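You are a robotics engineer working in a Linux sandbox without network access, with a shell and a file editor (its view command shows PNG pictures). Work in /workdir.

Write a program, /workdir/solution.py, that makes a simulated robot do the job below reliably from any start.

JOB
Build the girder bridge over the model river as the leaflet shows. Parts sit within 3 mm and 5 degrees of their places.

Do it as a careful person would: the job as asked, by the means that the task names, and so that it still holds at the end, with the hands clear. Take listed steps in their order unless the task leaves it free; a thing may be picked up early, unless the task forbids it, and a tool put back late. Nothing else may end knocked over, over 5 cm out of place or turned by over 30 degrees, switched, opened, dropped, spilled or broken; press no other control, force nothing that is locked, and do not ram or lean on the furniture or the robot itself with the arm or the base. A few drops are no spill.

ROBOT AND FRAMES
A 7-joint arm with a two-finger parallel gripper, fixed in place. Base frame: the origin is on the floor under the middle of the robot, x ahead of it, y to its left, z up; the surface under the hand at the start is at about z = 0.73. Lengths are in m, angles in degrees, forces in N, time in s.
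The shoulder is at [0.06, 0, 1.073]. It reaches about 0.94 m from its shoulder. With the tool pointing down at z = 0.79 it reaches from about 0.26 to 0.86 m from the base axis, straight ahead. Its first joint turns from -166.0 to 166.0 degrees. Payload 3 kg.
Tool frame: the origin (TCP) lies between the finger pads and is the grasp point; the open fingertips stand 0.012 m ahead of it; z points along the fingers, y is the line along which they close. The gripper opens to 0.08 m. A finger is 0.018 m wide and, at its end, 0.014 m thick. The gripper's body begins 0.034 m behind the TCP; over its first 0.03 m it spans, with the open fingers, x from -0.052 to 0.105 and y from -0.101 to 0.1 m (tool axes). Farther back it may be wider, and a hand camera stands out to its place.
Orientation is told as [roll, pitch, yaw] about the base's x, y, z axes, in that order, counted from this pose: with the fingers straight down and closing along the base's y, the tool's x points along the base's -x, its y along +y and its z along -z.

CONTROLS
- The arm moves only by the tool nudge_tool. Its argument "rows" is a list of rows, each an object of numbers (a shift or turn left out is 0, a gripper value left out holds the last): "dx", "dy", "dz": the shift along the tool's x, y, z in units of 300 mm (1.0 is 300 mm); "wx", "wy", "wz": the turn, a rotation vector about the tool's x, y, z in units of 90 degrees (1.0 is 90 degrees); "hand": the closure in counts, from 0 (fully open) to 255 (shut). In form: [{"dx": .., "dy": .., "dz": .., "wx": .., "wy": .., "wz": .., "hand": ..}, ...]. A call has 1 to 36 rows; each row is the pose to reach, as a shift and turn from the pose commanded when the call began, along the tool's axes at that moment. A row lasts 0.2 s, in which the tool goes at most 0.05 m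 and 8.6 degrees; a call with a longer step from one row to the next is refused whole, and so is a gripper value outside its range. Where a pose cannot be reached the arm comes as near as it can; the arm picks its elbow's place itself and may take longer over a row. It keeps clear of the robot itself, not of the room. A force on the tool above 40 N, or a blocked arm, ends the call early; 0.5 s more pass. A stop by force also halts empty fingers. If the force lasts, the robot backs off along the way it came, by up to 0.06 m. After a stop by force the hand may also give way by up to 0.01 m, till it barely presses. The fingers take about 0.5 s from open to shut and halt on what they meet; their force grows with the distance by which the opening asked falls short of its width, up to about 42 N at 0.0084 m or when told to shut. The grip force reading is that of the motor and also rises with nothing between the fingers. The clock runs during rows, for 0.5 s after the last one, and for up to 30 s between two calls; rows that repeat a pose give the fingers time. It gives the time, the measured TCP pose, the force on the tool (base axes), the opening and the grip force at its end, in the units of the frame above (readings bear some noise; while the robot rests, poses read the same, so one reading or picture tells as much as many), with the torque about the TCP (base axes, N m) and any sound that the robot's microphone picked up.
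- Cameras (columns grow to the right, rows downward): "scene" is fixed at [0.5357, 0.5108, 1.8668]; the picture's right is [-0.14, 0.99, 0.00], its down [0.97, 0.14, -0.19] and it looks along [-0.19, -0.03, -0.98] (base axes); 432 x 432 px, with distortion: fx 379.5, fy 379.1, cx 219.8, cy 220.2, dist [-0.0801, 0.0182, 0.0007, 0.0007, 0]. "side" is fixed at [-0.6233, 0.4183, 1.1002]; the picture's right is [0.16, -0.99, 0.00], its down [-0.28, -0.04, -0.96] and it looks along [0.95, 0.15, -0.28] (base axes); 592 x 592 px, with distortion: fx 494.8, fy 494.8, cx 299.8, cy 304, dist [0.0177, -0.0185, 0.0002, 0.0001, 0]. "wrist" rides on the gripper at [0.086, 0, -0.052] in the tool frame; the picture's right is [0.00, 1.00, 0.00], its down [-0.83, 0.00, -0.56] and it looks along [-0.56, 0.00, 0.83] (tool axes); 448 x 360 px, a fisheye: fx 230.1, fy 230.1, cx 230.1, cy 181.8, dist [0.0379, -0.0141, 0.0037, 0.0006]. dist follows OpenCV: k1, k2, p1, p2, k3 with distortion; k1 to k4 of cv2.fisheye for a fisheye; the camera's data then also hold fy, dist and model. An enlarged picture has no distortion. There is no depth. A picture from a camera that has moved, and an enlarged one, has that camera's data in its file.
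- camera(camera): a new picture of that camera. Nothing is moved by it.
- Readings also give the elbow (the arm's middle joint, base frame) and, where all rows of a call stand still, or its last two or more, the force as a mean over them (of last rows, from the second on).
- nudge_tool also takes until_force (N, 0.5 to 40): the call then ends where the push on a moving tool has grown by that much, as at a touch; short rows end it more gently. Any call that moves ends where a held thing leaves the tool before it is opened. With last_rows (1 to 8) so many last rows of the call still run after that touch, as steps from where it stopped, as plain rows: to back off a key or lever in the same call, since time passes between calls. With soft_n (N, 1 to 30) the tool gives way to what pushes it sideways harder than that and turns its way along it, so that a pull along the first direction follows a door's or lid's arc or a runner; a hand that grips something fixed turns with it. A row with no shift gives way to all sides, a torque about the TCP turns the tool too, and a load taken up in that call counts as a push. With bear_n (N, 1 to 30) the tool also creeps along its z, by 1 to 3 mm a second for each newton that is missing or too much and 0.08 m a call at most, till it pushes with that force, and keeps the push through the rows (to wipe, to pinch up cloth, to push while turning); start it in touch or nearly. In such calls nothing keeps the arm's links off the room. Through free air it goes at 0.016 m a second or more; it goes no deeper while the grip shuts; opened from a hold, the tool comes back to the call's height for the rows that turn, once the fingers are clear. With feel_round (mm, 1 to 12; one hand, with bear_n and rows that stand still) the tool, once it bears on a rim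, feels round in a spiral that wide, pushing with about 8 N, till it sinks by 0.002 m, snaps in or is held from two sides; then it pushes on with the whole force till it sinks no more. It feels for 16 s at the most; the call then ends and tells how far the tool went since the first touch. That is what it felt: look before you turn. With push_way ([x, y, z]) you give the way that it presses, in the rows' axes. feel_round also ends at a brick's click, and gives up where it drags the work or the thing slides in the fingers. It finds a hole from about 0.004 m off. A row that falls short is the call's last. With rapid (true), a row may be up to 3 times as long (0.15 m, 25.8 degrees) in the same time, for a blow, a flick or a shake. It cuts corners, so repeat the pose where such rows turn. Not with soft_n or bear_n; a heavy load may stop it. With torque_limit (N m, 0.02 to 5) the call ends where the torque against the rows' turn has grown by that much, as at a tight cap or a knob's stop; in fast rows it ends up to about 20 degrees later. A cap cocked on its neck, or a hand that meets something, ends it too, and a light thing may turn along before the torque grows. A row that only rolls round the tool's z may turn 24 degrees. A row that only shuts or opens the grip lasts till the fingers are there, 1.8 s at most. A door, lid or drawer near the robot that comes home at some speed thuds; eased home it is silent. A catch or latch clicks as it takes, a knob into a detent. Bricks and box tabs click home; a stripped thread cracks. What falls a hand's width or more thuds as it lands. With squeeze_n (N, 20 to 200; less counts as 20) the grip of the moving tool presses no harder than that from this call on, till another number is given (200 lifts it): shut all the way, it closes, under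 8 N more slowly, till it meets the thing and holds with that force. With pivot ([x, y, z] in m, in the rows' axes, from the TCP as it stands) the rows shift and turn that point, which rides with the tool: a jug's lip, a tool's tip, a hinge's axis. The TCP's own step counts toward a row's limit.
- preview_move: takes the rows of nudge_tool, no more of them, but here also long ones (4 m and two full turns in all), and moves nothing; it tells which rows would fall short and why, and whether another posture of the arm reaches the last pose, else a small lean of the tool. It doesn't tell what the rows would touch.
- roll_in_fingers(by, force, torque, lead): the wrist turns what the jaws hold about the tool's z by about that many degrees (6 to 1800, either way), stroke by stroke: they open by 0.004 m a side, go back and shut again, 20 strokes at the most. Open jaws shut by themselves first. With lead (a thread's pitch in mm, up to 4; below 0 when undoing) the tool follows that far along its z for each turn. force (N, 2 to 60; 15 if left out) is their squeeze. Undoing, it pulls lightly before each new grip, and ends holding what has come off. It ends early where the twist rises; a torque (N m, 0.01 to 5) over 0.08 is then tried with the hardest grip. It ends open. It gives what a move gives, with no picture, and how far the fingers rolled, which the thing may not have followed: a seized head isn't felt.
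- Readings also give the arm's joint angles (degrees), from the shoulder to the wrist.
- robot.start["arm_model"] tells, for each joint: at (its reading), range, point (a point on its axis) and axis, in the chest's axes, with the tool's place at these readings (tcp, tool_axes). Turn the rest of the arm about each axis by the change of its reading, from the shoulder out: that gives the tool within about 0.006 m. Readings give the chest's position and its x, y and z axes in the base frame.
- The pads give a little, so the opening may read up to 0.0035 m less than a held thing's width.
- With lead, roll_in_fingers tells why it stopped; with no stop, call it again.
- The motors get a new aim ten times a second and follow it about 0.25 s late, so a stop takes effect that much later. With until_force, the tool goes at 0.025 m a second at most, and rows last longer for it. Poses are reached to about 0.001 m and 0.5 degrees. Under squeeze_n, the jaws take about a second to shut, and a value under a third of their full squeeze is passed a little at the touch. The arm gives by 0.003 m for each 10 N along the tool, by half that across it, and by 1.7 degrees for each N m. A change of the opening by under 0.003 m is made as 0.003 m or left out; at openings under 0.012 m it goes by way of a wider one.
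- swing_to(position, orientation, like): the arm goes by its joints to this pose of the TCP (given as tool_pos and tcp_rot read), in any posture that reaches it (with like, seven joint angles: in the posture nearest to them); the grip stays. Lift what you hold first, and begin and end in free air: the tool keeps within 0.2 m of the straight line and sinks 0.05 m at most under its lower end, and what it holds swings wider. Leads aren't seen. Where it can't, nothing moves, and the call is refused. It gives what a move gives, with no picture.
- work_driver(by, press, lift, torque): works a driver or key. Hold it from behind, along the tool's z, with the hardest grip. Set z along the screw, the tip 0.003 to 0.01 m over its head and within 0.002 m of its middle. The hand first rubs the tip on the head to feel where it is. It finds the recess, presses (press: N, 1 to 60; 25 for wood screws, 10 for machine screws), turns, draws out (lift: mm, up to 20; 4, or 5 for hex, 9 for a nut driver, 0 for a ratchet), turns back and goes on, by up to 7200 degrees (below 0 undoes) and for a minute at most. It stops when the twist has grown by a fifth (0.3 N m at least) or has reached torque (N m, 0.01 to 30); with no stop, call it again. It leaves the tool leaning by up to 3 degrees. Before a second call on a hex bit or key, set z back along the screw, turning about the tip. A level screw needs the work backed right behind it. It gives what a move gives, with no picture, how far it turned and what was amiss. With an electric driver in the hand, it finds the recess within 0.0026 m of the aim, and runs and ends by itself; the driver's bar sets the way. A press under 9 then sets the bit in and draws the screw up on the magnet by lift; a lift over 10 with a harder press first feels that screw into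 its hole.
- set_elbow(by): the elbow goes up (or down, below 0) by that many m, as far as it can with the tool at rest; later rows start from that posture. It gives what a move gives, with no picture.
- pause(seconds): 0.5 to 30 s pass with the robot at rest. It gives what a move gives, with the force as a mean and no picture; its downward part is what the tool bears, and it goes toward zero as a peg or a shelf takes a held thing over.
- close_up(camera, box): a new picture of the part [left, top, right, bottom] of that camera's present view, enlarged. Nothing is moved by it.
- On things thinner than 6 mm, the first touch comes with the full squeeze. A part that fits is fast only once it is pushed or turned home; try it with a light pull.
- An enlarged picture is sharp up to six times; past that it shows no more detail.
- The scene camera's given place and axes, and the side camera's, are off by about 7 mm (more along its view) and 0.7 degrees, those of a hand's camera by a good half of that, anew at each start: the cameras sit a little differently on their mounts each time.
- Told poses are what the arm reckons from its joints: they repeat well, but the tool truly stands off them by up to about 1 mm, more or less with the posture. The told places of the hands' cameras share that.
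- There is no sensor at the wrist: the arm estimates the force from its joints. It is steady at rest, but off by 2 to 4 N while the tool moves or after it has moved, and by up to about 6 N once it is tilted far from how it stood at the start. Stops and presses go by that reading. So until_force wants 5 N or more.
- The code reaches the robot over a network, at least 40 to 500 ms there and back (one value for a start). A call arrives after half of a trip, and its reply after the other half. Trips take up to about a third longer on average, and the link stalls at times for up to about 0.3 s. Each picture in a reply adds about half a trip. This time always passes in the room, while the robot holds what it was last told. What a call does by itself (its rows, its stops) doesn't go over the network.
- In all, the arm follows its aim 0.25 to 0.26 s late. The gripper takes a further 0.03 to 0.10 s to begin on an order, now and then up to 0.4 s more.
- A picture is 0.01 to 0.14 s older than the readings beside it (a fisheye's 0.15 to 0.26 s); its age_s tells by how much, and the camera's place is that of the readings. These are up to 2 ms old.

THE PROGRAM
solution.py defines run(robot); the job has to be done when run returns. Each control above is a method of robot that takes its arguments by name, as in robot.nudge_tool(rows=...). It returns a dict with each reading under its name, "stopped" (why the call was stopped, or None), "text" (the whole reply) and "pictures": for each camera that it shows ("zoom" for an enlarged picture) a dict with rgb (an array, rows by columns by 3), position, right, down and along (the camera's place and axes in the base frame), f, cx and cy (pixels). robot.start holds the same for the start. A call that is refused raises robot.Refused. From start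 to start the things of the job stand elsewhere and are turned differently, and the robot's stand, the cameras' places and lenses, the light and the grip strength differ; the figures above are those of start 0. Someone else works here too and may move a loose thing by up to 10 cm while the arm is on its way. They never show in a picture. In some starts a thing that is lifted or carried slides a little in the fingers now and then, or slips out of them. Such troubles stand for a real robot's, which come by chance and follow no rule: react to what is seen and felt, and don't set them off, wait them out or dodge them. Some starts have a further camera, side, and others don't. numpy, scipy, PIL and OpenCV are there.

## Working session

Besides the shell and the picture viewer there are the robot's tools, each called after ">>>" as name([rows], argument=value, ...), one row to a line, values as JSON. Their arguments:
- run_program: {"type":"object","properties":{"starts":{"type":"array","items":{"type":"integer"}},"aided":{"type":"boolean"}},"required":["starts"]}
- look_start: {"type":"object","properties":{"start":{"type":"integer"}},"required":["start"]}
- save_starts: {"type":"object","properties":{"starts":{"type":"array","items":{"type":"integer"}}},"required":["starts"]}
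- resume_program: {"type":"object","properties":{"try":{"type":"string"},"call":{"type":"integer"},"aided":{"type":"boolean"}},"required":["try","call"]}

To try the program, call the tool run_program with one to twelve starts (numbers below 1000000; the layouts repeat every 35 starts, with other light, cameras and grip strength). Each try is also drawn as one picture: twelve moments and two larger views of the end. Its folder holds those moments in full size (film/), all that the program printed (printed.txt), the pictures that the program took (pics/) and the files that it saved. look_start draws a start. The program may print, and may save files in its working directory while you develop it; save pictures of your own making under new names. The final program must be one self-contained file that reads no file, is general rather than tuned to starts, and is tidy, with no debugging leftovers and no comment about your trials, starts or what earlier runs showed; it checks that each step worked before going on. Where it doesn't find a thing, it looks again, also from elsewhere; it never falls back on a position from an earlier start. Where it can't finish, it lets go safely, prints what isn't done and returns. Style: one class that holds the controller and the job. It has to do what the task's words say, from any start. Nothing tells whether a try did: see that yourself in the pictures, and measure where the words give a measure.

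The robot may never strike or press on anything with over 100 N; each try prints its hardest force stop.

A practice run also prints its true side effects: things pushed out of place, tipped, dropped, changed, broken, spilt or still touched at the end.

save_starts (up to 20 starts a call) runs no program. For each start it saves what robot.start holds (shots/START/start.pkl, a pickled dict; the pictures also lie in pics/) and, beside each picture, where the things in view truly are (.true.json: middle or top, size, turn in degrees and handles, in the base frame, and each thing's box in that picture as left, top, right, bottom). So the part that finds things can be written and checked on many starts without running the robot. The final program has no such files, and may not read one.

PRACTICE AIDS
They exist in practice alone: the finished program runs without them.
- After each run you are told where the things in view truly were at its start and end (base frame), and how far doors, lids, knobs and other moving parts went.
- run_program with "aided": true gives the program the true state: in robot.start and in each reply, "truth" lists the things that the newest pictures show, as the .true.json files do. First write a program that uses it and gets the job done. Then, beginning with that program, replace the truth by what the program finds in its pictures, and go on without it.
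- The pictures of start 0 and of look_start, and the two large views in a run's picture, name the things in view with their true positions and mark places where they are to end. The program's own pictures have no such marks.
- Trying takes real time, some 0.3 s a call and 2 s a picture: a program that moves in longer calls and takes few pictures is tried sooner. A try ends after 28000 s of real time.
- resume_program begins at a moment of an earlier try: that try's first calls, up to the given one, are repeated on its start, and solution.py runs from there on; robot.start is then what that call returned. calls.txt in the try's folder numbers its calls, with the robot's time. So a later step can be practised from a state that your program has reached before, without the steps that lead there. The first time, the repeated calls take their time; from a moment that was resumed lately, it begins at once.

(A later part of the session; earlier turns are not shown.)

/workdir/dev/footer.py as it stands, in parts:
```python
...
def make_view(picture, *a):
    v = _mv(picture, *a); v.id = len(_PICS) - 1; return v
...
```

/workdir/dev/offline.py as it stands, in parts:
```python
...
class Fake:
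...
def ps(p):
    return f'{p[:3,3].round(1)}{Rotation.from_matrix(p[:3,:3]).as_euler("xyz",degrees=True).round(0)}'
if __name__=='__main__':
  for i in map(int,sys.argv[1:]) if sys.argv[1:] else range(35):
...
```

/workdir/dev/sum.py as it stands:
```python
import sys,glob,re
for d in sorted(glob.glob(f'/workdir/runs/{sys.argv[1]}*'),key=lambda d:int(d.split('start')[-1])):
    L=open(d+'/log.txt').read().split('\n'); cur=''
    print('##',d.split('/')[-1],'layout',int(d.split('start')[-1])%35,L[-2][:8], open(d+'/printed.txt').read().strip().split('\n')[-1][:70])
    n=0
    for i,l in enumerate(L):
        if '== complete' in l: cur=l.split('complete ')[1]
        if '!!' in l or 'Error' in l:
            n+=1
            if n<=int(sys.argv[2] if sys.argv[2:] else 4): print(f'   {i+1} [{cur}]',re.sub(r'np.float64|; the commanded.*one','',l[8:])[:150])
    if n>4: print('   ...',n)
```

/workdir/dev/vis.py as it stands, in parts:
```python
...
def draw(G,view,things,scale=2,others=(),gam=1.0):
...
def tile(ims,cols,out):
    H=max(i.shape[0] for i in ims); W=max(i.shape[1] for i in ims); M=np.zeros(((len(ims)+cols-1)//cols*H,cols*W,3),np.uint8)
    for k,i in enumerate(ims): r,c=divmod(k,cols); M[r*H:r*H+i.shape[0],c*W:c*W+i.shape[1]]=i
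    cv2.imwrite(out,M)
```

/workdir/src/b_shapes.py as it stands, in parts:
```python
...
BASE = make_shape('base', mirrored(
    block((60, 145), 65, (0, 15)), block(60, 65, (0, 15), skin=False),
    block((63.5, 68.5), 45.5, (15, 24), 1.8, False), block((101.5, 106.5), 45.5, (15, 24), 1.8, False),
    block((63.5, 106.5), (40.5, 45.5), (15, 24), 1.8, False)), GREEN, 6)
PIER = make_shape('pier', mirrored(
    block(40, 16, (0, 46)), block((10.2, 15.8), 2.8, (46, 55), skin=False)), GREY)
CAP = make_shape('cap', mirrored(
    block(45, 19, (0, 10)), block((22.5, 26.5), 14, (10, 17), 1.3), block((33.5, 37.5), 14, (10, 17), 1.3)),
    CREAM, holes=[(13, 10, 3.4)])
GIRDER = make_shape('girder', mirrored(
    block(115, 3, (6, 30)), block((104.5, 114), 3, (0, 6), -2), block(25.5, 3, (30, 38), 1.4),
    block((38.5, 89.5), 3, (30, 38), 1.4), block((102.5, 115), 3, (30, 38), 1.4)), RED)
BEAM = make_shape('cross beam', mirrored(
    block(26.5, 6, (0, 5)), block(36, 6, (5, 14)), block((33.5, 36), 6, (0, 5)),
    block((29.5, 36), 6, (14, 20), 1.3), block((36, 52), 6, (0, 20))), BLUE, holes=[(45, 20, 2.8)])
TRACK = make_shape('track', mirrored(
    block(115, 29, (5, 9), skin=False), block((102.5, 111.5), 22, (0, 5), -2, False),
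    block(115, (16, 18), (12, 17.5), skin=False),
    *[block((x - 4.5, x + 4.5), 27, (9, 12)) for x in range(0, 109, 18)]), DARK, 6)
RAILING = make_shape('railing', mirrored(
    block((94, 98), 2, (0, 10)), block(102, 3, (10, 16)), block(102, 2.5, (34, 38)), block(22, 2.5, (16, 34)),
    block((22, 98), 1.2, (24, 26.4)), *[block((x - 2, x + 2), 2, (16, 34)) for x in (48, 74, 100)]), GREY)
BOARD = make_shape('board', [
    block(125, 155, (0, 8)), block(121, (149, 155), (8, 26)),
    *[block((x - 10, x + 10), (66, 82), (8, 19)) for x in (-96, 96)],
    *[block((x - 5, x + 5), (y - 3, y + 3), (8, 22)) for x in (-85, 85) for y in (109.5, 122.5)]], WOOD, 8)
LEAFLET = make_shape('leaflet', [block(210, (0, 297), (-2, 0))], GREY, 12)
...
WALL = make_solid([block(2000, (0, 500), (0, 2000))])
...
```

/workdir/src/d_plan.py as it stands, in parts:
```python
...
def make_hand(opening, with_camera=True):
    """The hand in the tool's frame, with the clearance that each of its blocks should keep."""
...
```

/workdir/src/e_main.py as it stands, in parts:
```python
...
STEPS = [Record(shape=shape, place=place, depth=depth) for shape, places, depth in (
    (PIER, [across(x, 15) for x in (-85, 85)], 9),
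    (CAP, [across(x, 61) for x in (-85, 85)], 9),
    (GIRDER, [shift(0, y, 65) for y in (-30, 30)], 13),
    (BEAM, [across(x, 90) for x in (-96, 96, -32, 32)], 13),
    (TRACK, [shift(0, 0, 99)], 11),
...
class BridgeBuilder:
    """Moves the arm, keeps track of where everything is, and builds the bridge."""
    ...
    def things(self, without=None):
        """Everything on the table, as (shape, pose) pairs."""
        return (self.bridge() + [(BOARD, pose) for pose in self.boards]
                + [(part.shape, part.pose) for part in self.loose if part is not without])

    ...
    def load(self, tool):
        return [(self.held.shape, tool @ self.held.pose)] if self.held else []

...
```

>>> run_program(starts=[0,2,4,5,7,9,10,11,12,13], aided=true)

```text
start 0: the program ran to its end; ended at 524 s after 237 calls; force stops 0; side effects: none; picture: runs/013_start0/film.png
truly, at the start (base frame, m): river base middle [0.358, 0.445, 0.742], turned 37.0 degrees; stone pier middle [0.019, 0.767, 0.765], turned -54.0 degrees; pier cap middle [0.136, 0.681, 0.746], turned -162.0 degrees; plate girder middle [0.126, 0.832, 0.757], turned -40.0 degrees; cross beam middle [-0.055, 0.657, 0.748], turned -64.0 degrees; cross beam middle [0.06, 0.56, 0.748], turned -31.0 degrees; bridge railing middle [0.099, 0.8, 0.758], turned -40.0 degrees; stone pier middle [0.594, 0.088, 0.746], turned 146.0 degrees; pier cap middle [0.487, 0.171, 0.746], turned -44.0 degrees; plate girder middle [0.615, 0.345, 0.757], turned -44.0 degrees; cross beam middle [0.442, 0.215, 0.748], turned -44.0 degrees; cross beam middle [0.365, 0.215, 0.748], turned -60.0 degrees; bridge railing middle [0.586, 0.315, 0.758], turned -44.0 degrees; track deck middle [0.54,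 0.268, 0.747], turned -44.0 degrees; bridge deck board middle [0.534, 0.262, 0.743], turned -44.0 degrees; bridge leaflet middle [0.643, 0.626, 0.863], turned -33.0 degrees
truly, at the end (base frame, m): river base middle [0.358, 0.445, 0.742], turned 37.0 degrees; stone pier middle [0.29, 0.394, 0.773], turned -144.0 degrees; pier cap middle [0.427, 0.495, 0.8], turned -143.0 degrees; plate girder middle [0.341, 0.468, 0.815], turned -143.0 degrees; cross beam middle [0.333, 0.425, 0.831], turned -143.0 degrees; cross beam middle [0.435, 0.502, 0.831], turned -143.0 degrees; bridge railing middle [0.099, 0.8, 0.758], turned -40.0 degrees; stone pier middle [0.427, 0.495, 0.773], turned -143.0 degrees; pier cap middle [0.29, 0.393, 0.8], turned 36.0 degrees; plate girder middle [0.376, 0.42, 0.815], turned -143.0 degrees; cross beam middle [0.282, 0.387, 0.831], turned 37.0 degrees; cross beam middle [0.17, 0.013, 0.052], turned -159.0 degrees; bridge railing middle [0.586, 0.315, 0.758], turned -44.0 degrees; track deck middle [0.54, 0.268, 0.747], turned -44.0 degrees; bridge deck board middle [0.534, 0.262, 0.743], turned -44.0 degrees
Trying again: stopped in row 4: the held thing left the tool; the commanded pose is now the measured one.
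Trying again: there is no way to grip the cross beam.
Trying again: there is no way to grip the cross beam.
Trying again: there is no way to grip the cross beam.
Trying again: there is no way to grip the cross beam.
Trying again: there is no way to grip the cross beam.
Trying again: there is no way to grip the cross beam.
Trying again: there is no way to grip the cross beam.
Trying again: there is no way to grip the cross beam.
Stopped: the cross beam could not be built in. Not built in: cross beam, track, railing, railing

start 2: the program ran to its end; ended at 126 s after 57 calls; force stops 0; side effects: none; picture: runs/013_start2/film.png
truly, at the start (base frame, m): river base middle [0.496, 0.458, 0.742], turned 21.0 degrees; stone pier middle [0.174, 0.758, 0.763], turned -71.0 degrees; pier cap middle [0.082, 0.615, 0.738], turned 42.0 degrees; plate girder middle [0.368, 0.755, 0.757], turned -45.0 degrees; cross beam middle [0.298, 0.629, 0.748], turned -53.0 degrees; cross beam middle [0.194, 0.636, 0.748], turned 40.0 degrees; bridge railing middle [0.338, 0.726, 0.758], turned -45.0 degrees; stone pier middle [0.719, 0.069, 0.764], turned 7.0 degrees; pier cap middle [0.625, 0.121, 0.746], turned 166.0 degrees; plate girder middle [0.767, 0.342, 0.757], turned -39.0 degrees; cross beam middle [0.605, 0.197, 0.748], turned -39.0 degrees; cross beam middle [0.538, 0.213, 0.748], turned 134.0 degrees; bridge railing middle [0.74, 0.309, 0.758], turned -39.0 degrees; track deck middle [0.699, 0.259, 0.747], turned -39.0 degrees; bridge parts board middle [0.286, 0.673, 0.743], turned -45.0 degrees
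truly, at the end (base frame, m): river base middle [0.496, 0.458, 0.742], turned 21.0 degrees; stone pier middle [0.417, 0.427, 0.774], turned -159.0 degrees; pier cap middle [0.082, 0.615, 0.738], turned 42.0 degrees; plate girder middle [0.368, 0.755, 0.757], turned -45.0 degrees; cross beam middle [0.298, 0.629, 0.748], turned -53.0 degrees; cross beam middle [0.194, 0.636, 0.748], turned 40.0 degrees; bridge railing middle [0.338, 0.726, 0.758], turned -45.0 degrees; stone pier middle [0.719, 0.069, 0.764], turned 7.0 degrees; pier cap middle [0.625, 0.121, 0.746], turned 166.0 degrees; plate girder middle [0.767, 0.342, 0.757], turned -39.0 degrees; cross beam middle [0.605, 0.197, 0.748], turned -39.0 degrees; cross beam middle [0.538, 0.213, 0.748], turned 134.0 degrees; bridge railing middle [0.74, 0.309, 0.758], turned -39.0 degrees; track deck middle [0.699, 0.259, 0.747], turned -39.0 degrees; bridge parts board middle [0.286, 0.673, 0.743], turned -45.0 degrees; bridge deck board middle [0.694, 0.252, 0.743], turned -39.0 degrees
Trying again: there is no way to grip the pier.
Trying again: there is no way to grip the pier.
Trying again: there is no way to grip the pier.
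Trying again: there is no way to grip the pier.
Trying again: there is no way to grip the pier.
Trying again: there is no way to grip the pier.
Trying again: there is no way to grip the pier.
Trying again: there is no way to grip the pier.
Stopped: the pier could not be built in. Not built in: pier, cap, cap, girder, girder, cross beam, cross beam, cross beam, cross beam, track, railing, railing

start 4: the program ran to its end; ended at 109 s after 53 calls; force stops 0; side effects: none; picture: runs/013_start4/film.png
truly, at the start (base frame, m): river base middle [0.451, 0.407, 0.742], turned -106.0 degrees; stone pier middle [0.163, 0.738, 0.765], turned 53.0 degrees; pier cap middle [0.043, 0.665, 0.746], turned -15.0 degrees; plate girder middle [0.262, 0.757, 0.757], turned -50.0 degrees; cross beam middle [0.196, 0.603, 0.748], turned 82.0 degrees; cross beam middle [0.198, 0.463, 0.74], turned -81.0 degrees; bridge railing middle [0.23, 0.73, 0.758], turned -50.0 degrees; stone pier middle [0.64, 0.061, 0.765], turned -49.0 degrees; pier cap middle [0.595, 0.114, 0.746], turned -49.0 degrees; plate girder middle [0.738, 0.275, 0.757], turned -49.0 degrees; cross beam middle [0.554, 0.161, 0.748], turned -49.0 degrees; cross beam middle [0.492, 0.17, 0.748], turned 134.0 degrees; bridge railing middle [0.706, 0.248, 0.758], turned -49.0 degrees; track deck middle [0.657, 0.205, 0.747], turned -49.0 degrees; bridge parts board middle [0.173, 0.683, 0.743], turned -50.0 degrees
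truly, at the end (base frame, m): river base middle [0.451, 0.407, 0.742], turned -106.0 degrees; stone pier middle [0.426, 0.326, 0.774], turned 74.0 degrees; pier cap middle [0.043, 0.665, 0.746], turned -15.0 degrees; plate girder middle [0.262, 0.757, 0.757], turned -50.0 degrees; cross beam middle [0.196, 0.603, 0.748], turned 82.0 degrees; cross beam middle [0.198, 0.463, 0.74], turned -81.0 degrees; bridge railing middle [0.23, 0.73, 0.758], turned -50.0 degrees; stone pier middle [0.64, 0.061, 0.765], turned -49.0 degrees; pier cap middle [0.595, 0.114, 0.746], turned -49.0 degrees; plate girder middle [0.738, 0.275, 0.757], turned -49.0 degrees; cross beam middle [0.554, 0.161, 0.748], turned -49.0 degrees; cross beam middle [0.492, 0.17, 0.748], turned 134.0 degrees; bridge railing middle [0.706, 0.248, 0.758], turned -49.0 degrees; track deck middle [0.657, 0.205, 0.747], turned -49.0 degrees; bridge parts board middle [0.173, 0.683, 0.743], turned -50.0 degrees
Trying again: the pier is not where it was.
Trying again: there is no way to grip the pier.
Trying again: there is no way to grip the pier.
Trying again: there is no way to grip the pier.
Trying again: there is no way to grip the pier.
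Trying again: there is no way to grip the pier.
Trying again: there is no way to grip the pier.
Trying again: there is no way to grip the pier.
Stopped: the pier could not be built in. Not built in: pier, cap, cap, girder, girder, cross beam, cross beam, cross beam, cross beam, track, railing, railing

start 5: the program ran to its end; ended at 462 s after 314 calls; force stops 0; side effects: none; picture: runs/013_start5/film.png
truly, at the start (base frame, m): river base middle [0.412, 0.468, 0.742], turned 30.0 degrees; stone pier middle [0.069, 0.648, 0.765], turned -44.0 degrees; pier cap middle [0.258, 0.633, 0.746], turned -153.0 degrees; plate girder middle [0.293, 0.749, 0.757], turned -54.0 degrees; cross beam middle [0.218, 0.574, 0.748], turned 38.0 degrees; cross beam middle [0.138, 0.772, 0.748], turned -140.0 degrees; bridge railing middle [0.259, 0.724, 0.758], turned -54.0 degrees; stone pier middle [0.592, 0.093, 0.765], turned 123.0 degrees; pier cap middle [0.544, 0.173, 0.746], turned -45.0 degrees; plate girder middle [0.675, 0.345, 0.757], turned -45.0 degrees; cross beam middle [0.499, 0.218, 0.748], turned -45.0 degrees; cross beam middle [0.463, 0.255, 0.748], turned -45.0 degrees; bridge railing middle [0.646, 0.315, 0.758], turned -45.0 degrees; track deck middle [0.599, 0.269, 0.747], turned -45.0 degrees; bridge deck board middle [0.593, 0.263, 0.743], turned -45.0 degrees; bridge leaflet middle [0.659, 0.658, 0.863], turned -42.0 degrees
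truly, at the end (base frame, m): river base middle [0.412, 0.468, 0.742], turned 30.0 degrees; stone pier middle [0.338, 0.426, 0.773], turned 30.0 degrees; pier cap middle [0.338, 0.426, 0.8], turned -150.0 degrees; plate girder middle [0.396, 0.495, 0.815], turned -150.0 degrees; cross beam middle [0.328, 0.421, 0.831], turned 30.0 degrees; cross beam middle [0.439, 0.485, 0.831], turned -149.0 degrees; bridge railing middle [0.427, 0.449, 0.854], turned -153.0 degrees; stone pier middle [0.485, 0.511, 0.773], turned -150.0 degrees; pier cap middle [0.486, 0.511, 0.8], turned 30.0 degrees; plate girder middle [0.426, 0.443, 0.815], turned -150.0 degrees; cross beam middle [0.383, 0.453, 0.831], turned 30.0 degrees; cross beam middle [0.494, 0.517, 0.831], turned 30.0 degrees; bridge railing middle [0.435, 0.428, 0.85], turned -150.0 degrees; track deck middle [0.412, 0.469, 0.838], turned 30.0 degrees; bridge leaflet middle [0.659, 0.658, 0.863], turned -42.0 degrees; bridge deck board middle [0.593, 0.263, 0.743], turned -45.0 degrees
Trying again: the railing does not go home.
Trying again: the base is not where it was.
Trying again: the railing is not where it was.
Trying again: the arm fell short of its aim.
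Trying again: the railing is not where it was.
Trying again: there is no way to grip the railing.
Trying again: there is no way to grip the railing.
Trying again: there is no way to grip the railing.
Stopped: the railing could not be built in. Not built in: railing, railing

start 7: the program ran to its end; ended at 109 s after 55 calls; force stops 0; side effects: none; picture: runs/013_start7/film.png
truly, at the start (base frame, m): river base middle [0.496, 0.46, 0.742], turned -144.0 degrees; stone pier middle [0.27, 0.68, 0.765], turned 113.0 degrees; pier cap middle [0.195, 0.582, 0.746], turned 144.0 degrees; plate girder middle [0.336, 0.761, 0.757], turned -42.0 degrees; cross beam middle [0.158, 0.736, 0.748], turned 149.0 degrees; cross beam middle [0.337, 0.574, 0.748], turned -91.0 degrees; bridge railing middle [0.308, 0.73, 0.758], turned -42.0 degrees; stone pier middle [0.677, 0.023, 0.757], turned 46.0 degrees; pier cap middle [0.745, 0.074, 0.746], turned 19.0 degrees; plate girder middle [0.809, 0.298, 0.757], turned -43.0 degrees; cross beam middle [0.639, 0.164, 0.748], turned -43.0 degrees; cross beam middle [0.568, 0.174, 0.748], turned 158.0 degrees; bridge railing middle [0.781, 0.268, 0.758], turned -43.0 degrees; track deck middle [0.736, 0.22, 0.747], turned -43.0 degrees; bridge parts board middle [0.258, 0.676, 0.743], turned -42.0 degrees
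truly, at the end (base frame, m): river base middle [0.496, 0.46, 0.742], turned -144.0 degrees; stone pier middle [0.427, 0.411, 0.774], turned -144.0 degrees; pier cap middle [0.195, 0.582, 0.746], turned 144.0 degrees; plate girder middle [0.336, 0.761, 0.757], turned -42.0 degrees; cross beam middle [0.158, 0.736, 0.748], turned 149.0 degrees; cross beam middle [0.337, 0.574, 0.748], turned -91.0 degrees; bridge railing middle [0.308, 0.73, 0.758], turned -42.0 degrees; stone pier middle [0.677, 0.023, 0.757], turned 46.0 degrees; pier cap middle [0.745, 0.074, 0.746], turned 19.0 degrees; plate girder middle [0.809, 0.298, 0.757], turned -43.0 degrees; cross beam middle [0.639, 0.164, 0.748], turned -43.0 degrees; cross beam middle [0.568, 0.174, 0.748], turned 158.0 degrees; bridge railing middle [0.781, 0.268, 0.758], turned -43.0 degrees; track deck middle [0.736, 0.22, 0.747], turned -43.0 degrees; bridge parts board middle [0.258, 0.676, 0.743], turned -42.0 degrees; bridge deck board middle [0.73, 0.213, 0.743], turned -43.0 degrees
Trying again: there is no way to grip the pier.
Trying again: there is no way to grip the pier.
Trying again: there is no way to grip the pier.
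Trying again: there is no way to grip the pier.
Trying again: there is no way to grip the pier.
Trying again: there is no way to grip the pier.
Trying again: there is no way to grip the pier.
Trying again: there is no way to grip the pier.
Stopped: the pier could not be built in. Not built in: pier, cap, cap, girder, girder, cross beam, cross beam, cross beam, cross beam, track, railing, railing

start 9: the program ran to its end; ended at 145 s after 89 calls; force stops 0; side effects: none; picture: runs/013_start9/film.png
truly, at the start (base frame, m): river base middle [0.482, 0.413, 0.742], turned 57.0 degrees; stone pier middle [0.158, 0.603, 0.765], turned -161.0 degrees; pier cap middle [0.181, 0.76, 0.746], turned -126.0 degrees; plate girder middle [0.346, 0.748, 0.757], turned -42.0 degrees; cross beam middle [0.147, 0.719, 0.748], turned 41.0 degrees; cross beam middle [0.323, 0.603, 0.748], turned 123.0 degrees; bridge railing middle [0.318, 0.717, 0.758], turned -42.0 degrees; stone pier middle [0.708, 0.093, 0.765], turned -84.0 degrees; pier cap middle [0.651, 0.142, 0.746], turned -46.0 degrees; plate girder middle [0.785, 0.311, 0.757], turned -46.0 degrees; cross beam middle [0.607, 0.187, 0.748], turned -46.0 degrees; cross beam middle [0.525, 0.193, 0.748], turned 161.0 degrees; bridge railing middle [0.755, 0.282, 0.758], turned -46.0 degrees; track deck middle [0.708, 0.237, 0.747], turned -46.0 degrees; bridge parts board middle [0.268, 0.662, 0.743], turned -42.0 degrees
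truly, at the end (base frame, m): river base middle [0.482, 0.413, 0.742], turned 57.0 degrees; stone pier middle [0.528, 0.485, 0.773], turned -122.0 degrees; pier cap middle [0.181, 0.76, 0.746], turned -126.0 degrees; plate girder middle [0.346, 0.748, 0.757], turned -42.0 degrees; cross beam middle [0.147, 0.719, 0.748], turned 41.0 degrees; cross beam middle [0.323, 0.603, 0.748], turned 123.0 degrees; bridge railing middle [0.318, 0.717, 0.758], turned -42.0 degrees; stone pier middle [0.436, 0.342, 0.773], turned 57.0 degrees; pier cap middle [0.436, 0.342, 0.8], turned 57.0 degrees; plate girder middle [0.785, 0.311, 0.757], turned -46.0 degrees; cross beam middle [0.607, 0.187, 0.748], turned -46.0 degrees; cross beam middle [0.525, 0.193, 0.748], turned 161.0 degrees; bridge railing middle [0.755, 0.282, 0.758], turned -46.0 degrees; track deck middle [0.708, 0.237, 0.747], turned -46.0 degrees; bridge deck board middle [0.701, 0.231, 0.743], turned -46.0 degrees
Trying again: the pier is not where it was.
Trying again: there is no way to grip the cap.
Trying again: there is no way to grip the cap.
Trying again: there is no way to grip the cap.
Trying again: there is no way to grip the cap.
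Trying again: there is no way to grip the cap.
Trying again: there is no way to grip the cap.
Trying again: there is no way to grip the cap.
Trying again: there is no way to grip the cap.
Stopped: the cap could not be built in. Not built in: cap, girder, girder, cross beam, cross beam, cross beam, cross beam, track, railing, railing

start 10: the program ran to its end; ended at 185 s after 89 calls; force stops 0; side effects: none; picture: runs/013_start10/film.png
truly, at the start (base frame, m): river base middle [0.381, 0.417, 0.742], turned -36.0 degrees; stone pier middle [0.063, 0.68, 0.765], turned 167.0 degrees; pier cap middle [0.189, 0.567, 0.746], turned -119.0 degrees; plate girder middle [0.214, 0.677, 0.757], turned -49.0 degrees; cross beam middle [0.032, 0.6, 0.748], turned -146.0 degrees; cross beam middle [0.143, 0.472, 0.748], turned 67.0 degrees; bridge railing middle [0.182, 0.649, 0.758], turned -49.0 degrees; stone pier middle [0.62, 0.01, 0.765], turned 46.0 degrees; pier cap middle [0.553, -0.047, 0.746], turned 79.0 degrees; plate girder middle [0.632, 0.229, 0.757], turned -37.0 degrees; cross beam middle [0.476, 0.079, 0.748], turned -37.0 degrees; cross beam middle [0.395, 0.143, 0.746], turned -84.0 degrees; bridge railing middle [0.607, 0.196, 0.758], turned -37.0 degrees; track deck middle [0.568, 0.144, 0.747], turned -37.0 degrees; bridge deck board middle [0.563, 0.137, 0.743], turned -37.0 degrees; bridge leaflet middle [0.62, 0.614, 0.863], turned -46.0 degrees
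truly, at the end (base frame, m): river base middle [0.381, 0.417, 0.742], turned -36.0 degrees; stone pier middle [0.313, 0.468, 0.773], turned 143.0 degrees; pier cap middle [0.45, 0.366, 0.8], turned 144.0 degrees; plate girder middle [0.214, 0.677, 0.757], turned -49.0 degrees; cross beam middle [0.032, 0.6, 0.748], turned -146.0 degrees; cross beam middle [0.143, 0.472, 0.748], turned 67.0 degrees; bridge railing middle [0.182, 0.649, 0.758], turned -49.0 degrees; stone pier middle [0.45, 0.367, 0.773], turned 144.0 degrees; pier cap middle [0.553, -0.047, 0.746], turned 79.0 degrees; plate girder middle [0.632, 0.229, 0.757], turned -37.0 degrees; cross beam middle [0.476, 0.079, 0.748], turned -37.0 degrees; cross beam middle [0.395, 0.143, 0.746], turned -84.0 degrees; bridge railing middle [0.607, 0.196, 0.758], turned -37.0 degrees; track deck middle [0.568, 0.144, 0.747], turned -37.0 degrees; bridge leaflet middle [0.62, 0.614, 0.863], turned -46.0 degrees; bridge deck board middle [0.563, 0.137, 0.743], turned -37.0 degrees
Trying again: there is no way to grip the cap.
Trying again: there is no way to grip the cap.
Trying again: there is no way to grip the cap.
Trying again: there is no way to grip the cap.
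Trying again: there is no way to grip the cap.
Trying again: there is no way to grip the cap.
Trying again: there is no way to grip the cap.
Trying again: there is no way to grip the cap.
Stopped: the cap could not be built in. Not built in: cap, girder, girder, cross beam, cross beam, cross beam, cross beam, track, railing, railing

start 11: the program ran to its end; ended at 111 s after 66 calls; force stops 0; side effects: none; picture: runs/013_start11/film.png
truly, at the start (base frame, m): river base middle [0.437, 0.302, 0.742], turned -122.0 degrees; stone pier middle [0.057, 0.533, 0.765], turned -139.0 degrees; pier cap middle [0.113, 0.696, 0.746], turned 65.0 degrees; plate girder middle [0.283, 0.681, 0.757], turned -49.0 degrees; cross beam middle [0.306, 0.541, 0.748], turned -127.0 degrees; cross beam middle [0.165, 0.445, 0.748], turned 16.0 degrees; bridge railing middle [0.252, 0.654, 0.758], turned -49.0 degrees; stone pier middle [0.677, -0.025, 0.764], turned 25.0 degrees; pier cap middle [0.592, 0.041, 0.746], turned -40.0 degrees; plate girder middle [0.707, 0.224, 0.757], turned -40.0 degrees; cross beam middle [0.544, 0.081, 0.748], turned -40.0 degrees; cross beam middle [0.504, 0.115, 0.748], turned -40.0 degrees; bridge railing middle [0.68, 0.192, 0.758], turned -40.0 degrees; track deck middle [0.638, 0.142, 0.747], turned -40.0 degrees; bridge deck board middle [0.633, 0.135, 0.743], turned -40.0 degrees
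truly, at the end (base frame, m): river base middle [0.437, 0.302, 0.742], turned -122.0 degrees; stone pier middle [0.392, 0.23, 0.774], turned -121.0 degrees; pier cap middle [0.113, 0.696, 0.746], turned 65.0 degrees; plate girder middle [0.283, 0.681, 0.757], turned -49.0 degrees; cross beam middle [0.306, 0.541, 0.748], turned -127.0 degrees; cross beam middle [0.165, 0.445, 0.748], turned 16.0 degrees; bridge railing middle [0.252, 0.654, 0.758], turned -49.0 degrees; stone pier middle [0.677, -0.025, 0.764], turned 25.0 degrees; pier cap middle [0.592, 0.041, 0.746], turned -40.0 degrees; plate girder middle [0.707, 0.224, 0.757], turned -40.0 degrees; cross beam middle [0.544, 0.081, 0.748], turned -40.0 degrees; cross beam middle [0.504, 0.115, 0.748], turned -40.0 degrees; bridge railing middle [0.68, 0.192, 0.758], turned -40.0 degrees; track deck middle [0.638, 0.142, 0.747], turned -40.0 degrees; black plug middle [-0.039, 0.99, 0.737], turned -45.0 degrees; green plug middle [0.007, 1.003, 0.737], turned -45.0 degrees
Trying again: the pier is not where it was.
Trying again: the pier is not where it was.
Trying again: the arm fell short of its aim.
Trying again: the arm fell short of its aim.
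Trying again: the arm fell short of its aim.
Trying again: the arm fell short of its aim.
Trying again: there is no way to grip the pier.
Trying again: there is no way to grip the pier.
Stopped: the pier could not be built in. Not built in: pier, cap, cap, girder, girder, cross beam, cross beam, cross beam, cross beam, track, railing, railing

start 12: the program ran to its end; ended at 179 s after 108 calls; force stops 0; side effects: none; picture: runs/013_start12/film.png
truly, at the start (base frame, m): river base middle [0.414, 0.363, 0.742], turned -120.0 degrees; stone pier middle [0.158, 0.632, 0.765], turned 99.0 degrees; pier cap middle [0.073, 0.569, 0.746], turned 66.0 degrees; plate girder middle [0.329, 0.653, 0.757], turned -49.0 degrees; cross beam middle [0.179, 0.525, 0.748], turned 134.0 degrees; cross beam middle [0.204, 0.429, 0.748], turned 130.0 degrees; bridge railing middle [0.298, 0.626, 0.758], turned -49.0 degrees; stone pier middle [0.647, 0.032, 0.765], turned -37.0 degrees; pier cap middle [0.592, 0.074, 0.746], turned -37.0 degrees; plate girder middle [0.699, 0.261, 0.757], turned -37.0 degrees; cross beam middle [0.523, 0.086, 0.748], turned -68.0 degrees; cross beam middle [0.485, 0.137, 0.748], turned 153.0 degrees; bridge railing middle [0.674, 0.228, 0.758], turned -37.0 degrees; track deck middle [0.634, 0.176, 0.747], turned -37.0 degrees; bridge deck board middle [0.629, 0.169, 0.743], turned -37.0 degrees; bridge parts board middle [0.242, 0.577, 0.743], turned -49.0 degrees
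truly, at the end (base frame, m): river base middle [0.414, 0.363, 0.742], turned -120.0 degrees; stone pier middle [0.456, 0.437, 0.773], turned 60.0 degrees; pier cap middle [0.372, 0.289, 0.8], turned 60.0 degrees; plate girder middle [0.329, 0.653, 0.757], turned -49.0 degrees; cross beam middle [0.179, 0.525, 0.748], turned 134.0 degrees; cross beam middle [0.204, 0.429, 0.748], turned 130.0 degrees; bridge railing middle [0.298, 0.626, 0.758], turned -49.0 degrees; stone pier middle [0.372, 0.289, 0.773], turned 61.0 degrees; pier cap middle [0.592, 0.074, 0.746], turned -37.0 degrees; plate girder middle [0.699, 0.261, 0.757], turned -37.0 degrees; cross beam middle [0.523, 0.086, 0.748], turned -68.0 degrees; cross beam middle [0.485, 0.137, 0.748], turned 153.0 degrees; bridge railing middle [0.674, 0.228, 0.758], turned -37.0 degrees; track deck middle [0.634, 0.176, 0.747], turned -37.0 degrees; bridge parts board middle [0.242, 0.577, 0.743], turned -49.0 degrees; bridge leaflet middle [0.672, 0.564, 0.863], turned -46.0 degrees
Trying again: the cap is not where it was.
Trying again: there is no way to grip the cap.
Trying again: there is no way to grip the cap.
Trying again: there is no way to grip the cap.
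Trying again: there is no way to grip the cap.
Trying again: there is no way to grip the cap.
Trying again: there is no way to grip the cap.
Trying again: there is no way to grip the cap.
Stopped: the cap could not be built in. Not built in: cap, girder, girder, cross beam, cross beam, cross beam, cross beam, track, railing, railing

start 13: the program ran to its end; ended at 368 s after 291 calls; force stops 0; side effects: none; picture: runs/013_start13/film.png
truly, at the start (base frame, m): river base middle [0.53, 0.081, 0.742], turned -161.0 degrees; stone pier middle [0.443, 0.503, 0.764], turned 180.0 degrees; pier cap middle [0.46, 0.239, 0.746], turned 64.0 degrees; plate girder middle [0.675, 0.359, 0.757], turned -92.0 degrees; cross beam middle [0.494, 0.392, 0.748], turned 144.0 degrees; cross beam middle [0.574, 0.317, 0.748], turned -158.0 degrees; bridge railing middle [0.633, 0.361, 0.758], turned -92.0 degrees; stone pier middle [0.419, -0.384, 0.765], turned 151.0 degrees; pier cap middle [0.47, -0.295, 0.746], turned -97.0 degrees; plate girder middle [0.686, -0.293, 0.757], turned -97.0 degrees; cross beam middle [0.478, -0.232, 0.748], turned -97.0 degrees; cross beam middle [0.464, -0.144, 0.748], turned -13.0 degrees; bridge railing middle [0.645, -0.288, 0.758], turned -97.0 degrees; track deck middle [0.58, -0.279, 0.747], turned -97.0 degrees; bridge parts board middle [0.559, 0.364, 0.743], turned -92.0 degrees
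truly, at the end (base frame, m): river base middle [0.53, 0.081, 0.742], turned -161.0 degrees; stone pier middle [0.611, 0.108, 0.773], turned -161.0 degrees; pier cap middle [0.45, 0.053, 0.8], turned 18.0 degrees; plate girder middle [0.54, 0.053, 0.815], turned -161.0 degrees; cross beam middle [0.56, 0.092, 0.831], turned -161.0 degrees; cross beam middle [0.621, 0.112, 0.831], turned -161.0 degrees; bridge railing middle [0.545, 0.038, 0.85], turned -161.0 degrees; stone pier middle [0.45, 0.053, 0.773], turned -161.0 degrees; pier cap middle [0.611, 0.108, 0.8], turned 18.0 degrees; plate girder middle [0.52, 0.109, 0.815], turned -161.0 degrees; cross beam middle [0.5, 0.071, 0.831], turned 19.0 degrees; cross beam middle [0.439, 0.05, 0.831], turned 20.0 degrees; bridge railing middle [0.515, 0.123, 0.85], turned -161.0 degrees; track deck middle [0.53, 0.081, 0.838], turned -161.0 degrees; bridge parts board middle [0.56, 0.364, 0.743], turned -92.0 degrees
The bridge is built.
```

```bash
cd /workdir; python dev/sum.py 013 2; for s in 2 4 7 9 10 12 0; do grep -m1 -B3 "preview" runs/013_start$s/log.txt | cut -c9-200 | tail -2; done
```

```text
## 013_start0 layout 0 [ 1939]  Stopped: the cross beam could not be built in. Not built in: cross bea
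   237 [cross beam 6] !! go stopped in row 4: the held thing left the tool []
   316 [cross beam 9] !! plan_for there is no way to grip the cross beam []
   ... 10
## 013_start2 layout 2 [  442]  Stopped: the pier could not be built in. Not built in: pier, cap, cap,
   69 [pier 1] !! plan_for there is no way to grip the pier []
   73 [pier 1] !! plan_for there is no way to grip the pier []
   ... 9
## 013_start4 layout 4 [  368]  Stopped: the pier could not be built in. Not built in: pier, cap, cap,
   66 [pier 1] !! pick the pier is not where it was [(0.17), (0.18), (0.21), (0.19), (0.12)]
   70 [pier 1] !! plan_for there is no way to grip the pier []
   ... 9
## 013_start5 layout 5 [ 1947]  Stopped: the railing could not be built in. Not built in: railing, rai
   379 [railing 11] !! build_in the railing does not go home [(0.8), (0.76), (0.8), (0.8), (0.77), (0.8), (0.79), (0.79)]
   398 [railing 11] !! check_base the base is not where it was [(0.23)]
   ... 9
## 013_start7 layout 7 [  373]  Stopped: the pier could not be built in. Not built in: pier, cap, cap,
   67 [pier 1] !! plan_for there is no way to grip the pier []
   71 [pier 1] !! plan_for there is no way to grip the pier []
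   ... 9
## 013_start9 layout 9 [  486]  Stopped: the cap could not be built in. Not built in: cap, girder, gir
   42 [pier 0] !! pick the pier is not where it was [(0.27), (0.27), (0.25), (0.33), (0.32)]
   119 [cap 3] !! plan_for there is no way to grip the cap []
   ... 10
## 013_start10 layout 10 [  606]  Stopped: the cap could not be built in. Not built in: cap, girder, gir
   117 [cap 3] !! plan_for there is no way to grip the cap []
   121 [cap 3] !! plan_for there is no way to grip the cap []
   ... 9
## 013_start11 layout 11 [  371]  Stopped: the pier could not be built in. Not built in: pier, cap, cap,
   65 [pier 1] !! pick the pier is not where it was [(0.24), (0.24), (0.17), (0.16), (0.16)]
   77 [pier 1] !! pick the pier is not where it was [(0.17), (0.22), (0.2), (0.18), (0.22)]
   ... 9
## 013_start12 layout 12 [  603]  Stopped: the cap could not be built in. Not built in: cap, girder, gir
   134 [cap 3] !! pick the cap is not where it was [(0.3), (0.31), (0.3), (0.3), (0.3)]
   145 [cap 3] !! plan_for there is no way to grip the cap []
   ... 9
## 013_start13 layout 13 [ 1482]  The bridge is built.
```

```bash
cd /workdir && cat >> dev/offline.py <<'EOF'
SH={s.name:s for s in (BASE,PIER,CAP,GIRDER,BEAM,TRACK,RAILING,BOARD,LEAFLET)}; SH['wall']=WALL
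def logs(run): return pickle.load(open(f'/workdir/runs/{run}/log.pkl','rb'))
def restore(st):
    b=BridgeBuilder(Fake(0)); b.reachable=lambda t:True; b.base=st['base']; b.boards=st['boards']; b.tool=st['tool']; b.mount=st['mount']
    b.loose=[Record(shape=SH[n],pose=p) for n,p in st['loose']]; b.built=[s for s in STEPS if any(n==s.shape.name and np.allclose(p,s.place) for n,p in st['built'])]
    b.room_things+=[(SH[n],p) for n,p in st['room']]
    if st['held']: b.held=Record(shape=SH[st['held'][0]],pose=st['held'][1])
    return b
def view_of(P):
    v=make_view(P['pic'],P['mount']); v.hand=[(make_hand(P['width'],False),P['tool'])] if P['call']>1 else []; return v
def show(run,ids,out='/workdir/tmp/a.png',cols=3,scale=1,fits=False,bare=False):
    ims=[]
    for r,i in ([(run,i) for i in ids] if run else ids):
        P,F=logs(r); v=view_of(P[i]); st=next((P[k]['state'] for k in list(range(i,len(P)))+list(range(i,0,-1)) if 'state' in P[k])); b=restore(st)
        T=[t for t in b.things() if t[0] is not BOARD]+(b.load(P[i]['tool']) if b.held else [])
        if fits: T=[(SH[f[1]],f[2],f'{f[3]:.2f}',(0,0,255)) for f in F if f[0]==i and f[1] in SH]
        im=draw(G,v,[] if bare else T,scale,others=[] if fits else T); cv2.putText(im,f'{r} {i} {P[i]["where"]}',(3,12),0,.4,(0,255,255)); ims.append(im)
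    tile(ims,cols,out)
EOF
python - <<'EOF'
s=open('/workdir/dev/offline.py').read()
a=s.index("if __name__"); b=s.index("SH={")
s=s[:a]+s[b:]+s[a:b]
open('/workdir/dev/offline.py','w').write(s)
EOF
for s in 2 4 7 11; do echo == $s; grep -E "loose|fixed wall" runs/013_start$s/log.txt | grep -E "pier|wall" | cut -c9-100; done; for s in 9 10 12; do echo == $s; grep -E "loose|fixed wall" runs/013_start$s/log.txt | grep -E "cap|wall" | cut -c9-100; done;  grep -E "loose|fixed wall" runs/013_start0/log.txt | grep -E "beam|wall" | cut -c9-100
cat > tmp/t3.py <<'EOF'
import sys; sys.path.insert(0,'dev')
from offline import *
for s in (2,4,7,9,10,12,0):
    P,F=logs(f'013_start{s}'); b=restore([p['state'] for p in P if 'state' in p][-1]); sh=STEPS[len(b.built)].shape
    print(s,sh.name,[ps(p.pose) for p in b.loose if p.shape is sh],[ps(p) for s,p in b.room_things if s is WALL])
EOF
python tmp/t3.py
```

```text
== 2
  loose pier [177.6 752.4 737.5][-10.5 -5.4 19.8] 0.69
  loose pier [137.2 900.2 751.7][92.3 2.1 -136.1] 0.32
  fixed wall [927.2 18.9 729.6][0 0 -134.7]
== 4
  loose pier [162 737.7 738.6][-0.3 -0.3 143] 0.67
  loose pier [2.9 917.9 751.1][83.4 -20.1 142.4] 0.36
  loose pier [49.9 656.4 744.5][6.6 -1.3 75.3] 0.35
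  fixed wall [846.8 3.2 729.8][0 0 -134.8]
== 7
  loose pier [270.1 678.8 740][-0.3 0.2 23.7] 0.59
  loose pier [76.7 918.8 749.6][83 -20.6 142.6] 0.31
  fixed wall [929.1 16.5 729.2][0 -0.1 -134.6]
== 11
  loose pier [58 531.8 738.7][-0.4 -0.2 131.2] 0.67
  loose pier [135.9 681.8 748.3][-7.1 -6.2 156.6] 0.32
  fixed wall [847.7 -67.9 729.6][0 0 -133.4]
== 9
  loose cap [181.9 764.6 725.9][-7.7 3.7 145.8] 0.37
  loose cap [651.1 139.9 735.2][-1.4 0.9 44.3] 0.57
  fixed wall [922.6 11.5 729.6][0 0 -134.7]
== 10
  loose cap [190.3 567.3 734.1][-0.6 0.9 150.7] 0.56
  loose cap [279.5 490.3 751.3][108.5 -5 56.8] 0.52
  loose cap [215.5 716 752.6][83.2 0.9 131.1] 0.36
  fixed wall [771.9 -65 729.6][0 0 -133.9]
== 12
  loose cap [71.7 567.7 733.2][6.2 -4.2 155.4] 0.31
  loose cap [323.5 687.9 760.3][98.8 1.6 130.5] 0.3
  fixed wall [858 -52.4 729.3][0 0 -134.2]
  loose cross beam [-55.1 655.5 737.1][-0.1 0.7 26.2] 0.74
  loose cross beam [61.6 559.6 736.5][-1.4 0.6 59] 0.69
  loose cross beam [441 214.2 738.1][3.1 1.9 46.7] 0.76
  loose cross beam [362.6 213.5 734.5][4.1 2 30.5] 0.72
  fixed wall [748.4 50.3 729.7][0 0 -134.5]
2 pier ['[137.2 900.2 751.7][  92.    2. -136.]'] ['[927.2  18.9 729.6][   0.   -0. -135.]']
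4 pier ['[  2.9 917.9 751.1][ 83. -20. 142.]', '[ 49.9 656.4 744.5][ 7. -1. 75.]'] ['[846.8   3.2 729.8][   0.    0. -135.]']
7 pier ['[ 76.7 918.8 749.6][ 83. -21. 143.]'] ['[929.1  16.5 729.2][   0.   -0. -135.]']
9 cap ['[181.9 764.6 725.9][ -8.   4. 146.]'] ['[922.6  11.5 729.6][  -0.    0. -135.]']
10 cap ['[279.5 490.3 751.3][109.  -5.  57.]', '[215.5 716.  752.6][ 83.   1. 131.]'] ['[771.9 -65.  729.6][  -0.    0. -134.]']
12 cap ['[289.4 731.5 777.3][-40. -89. -99.]', '[390.5 623.6 760.6][ 88.   5. 131.]'] ['[858.  -52.4 729.3][   0.    0. -134.]']
0 cross beam ['[347.5 421.3 767.5][173.   3. 127.]', '[462.1 542.  762.5][155.  -5. 129.]', '[360.4 426.4 743.6][104.  -3. -53.]'] ['[748.4  50.3 729.7][   0.    0. -134.]']
```

```bash
cd /workdir && cat > tmp/t4.py <<'EOF'
import sys; sys.path.insert(0,'dev')
from offline import *
show(None,[('013_start4',6),('013_start9',6),('013_start10',6),('013_start12',6),('013_start11',6),('013_start9',9)])
EOF
python tmp/t4.py
```

```text
(no output)
```

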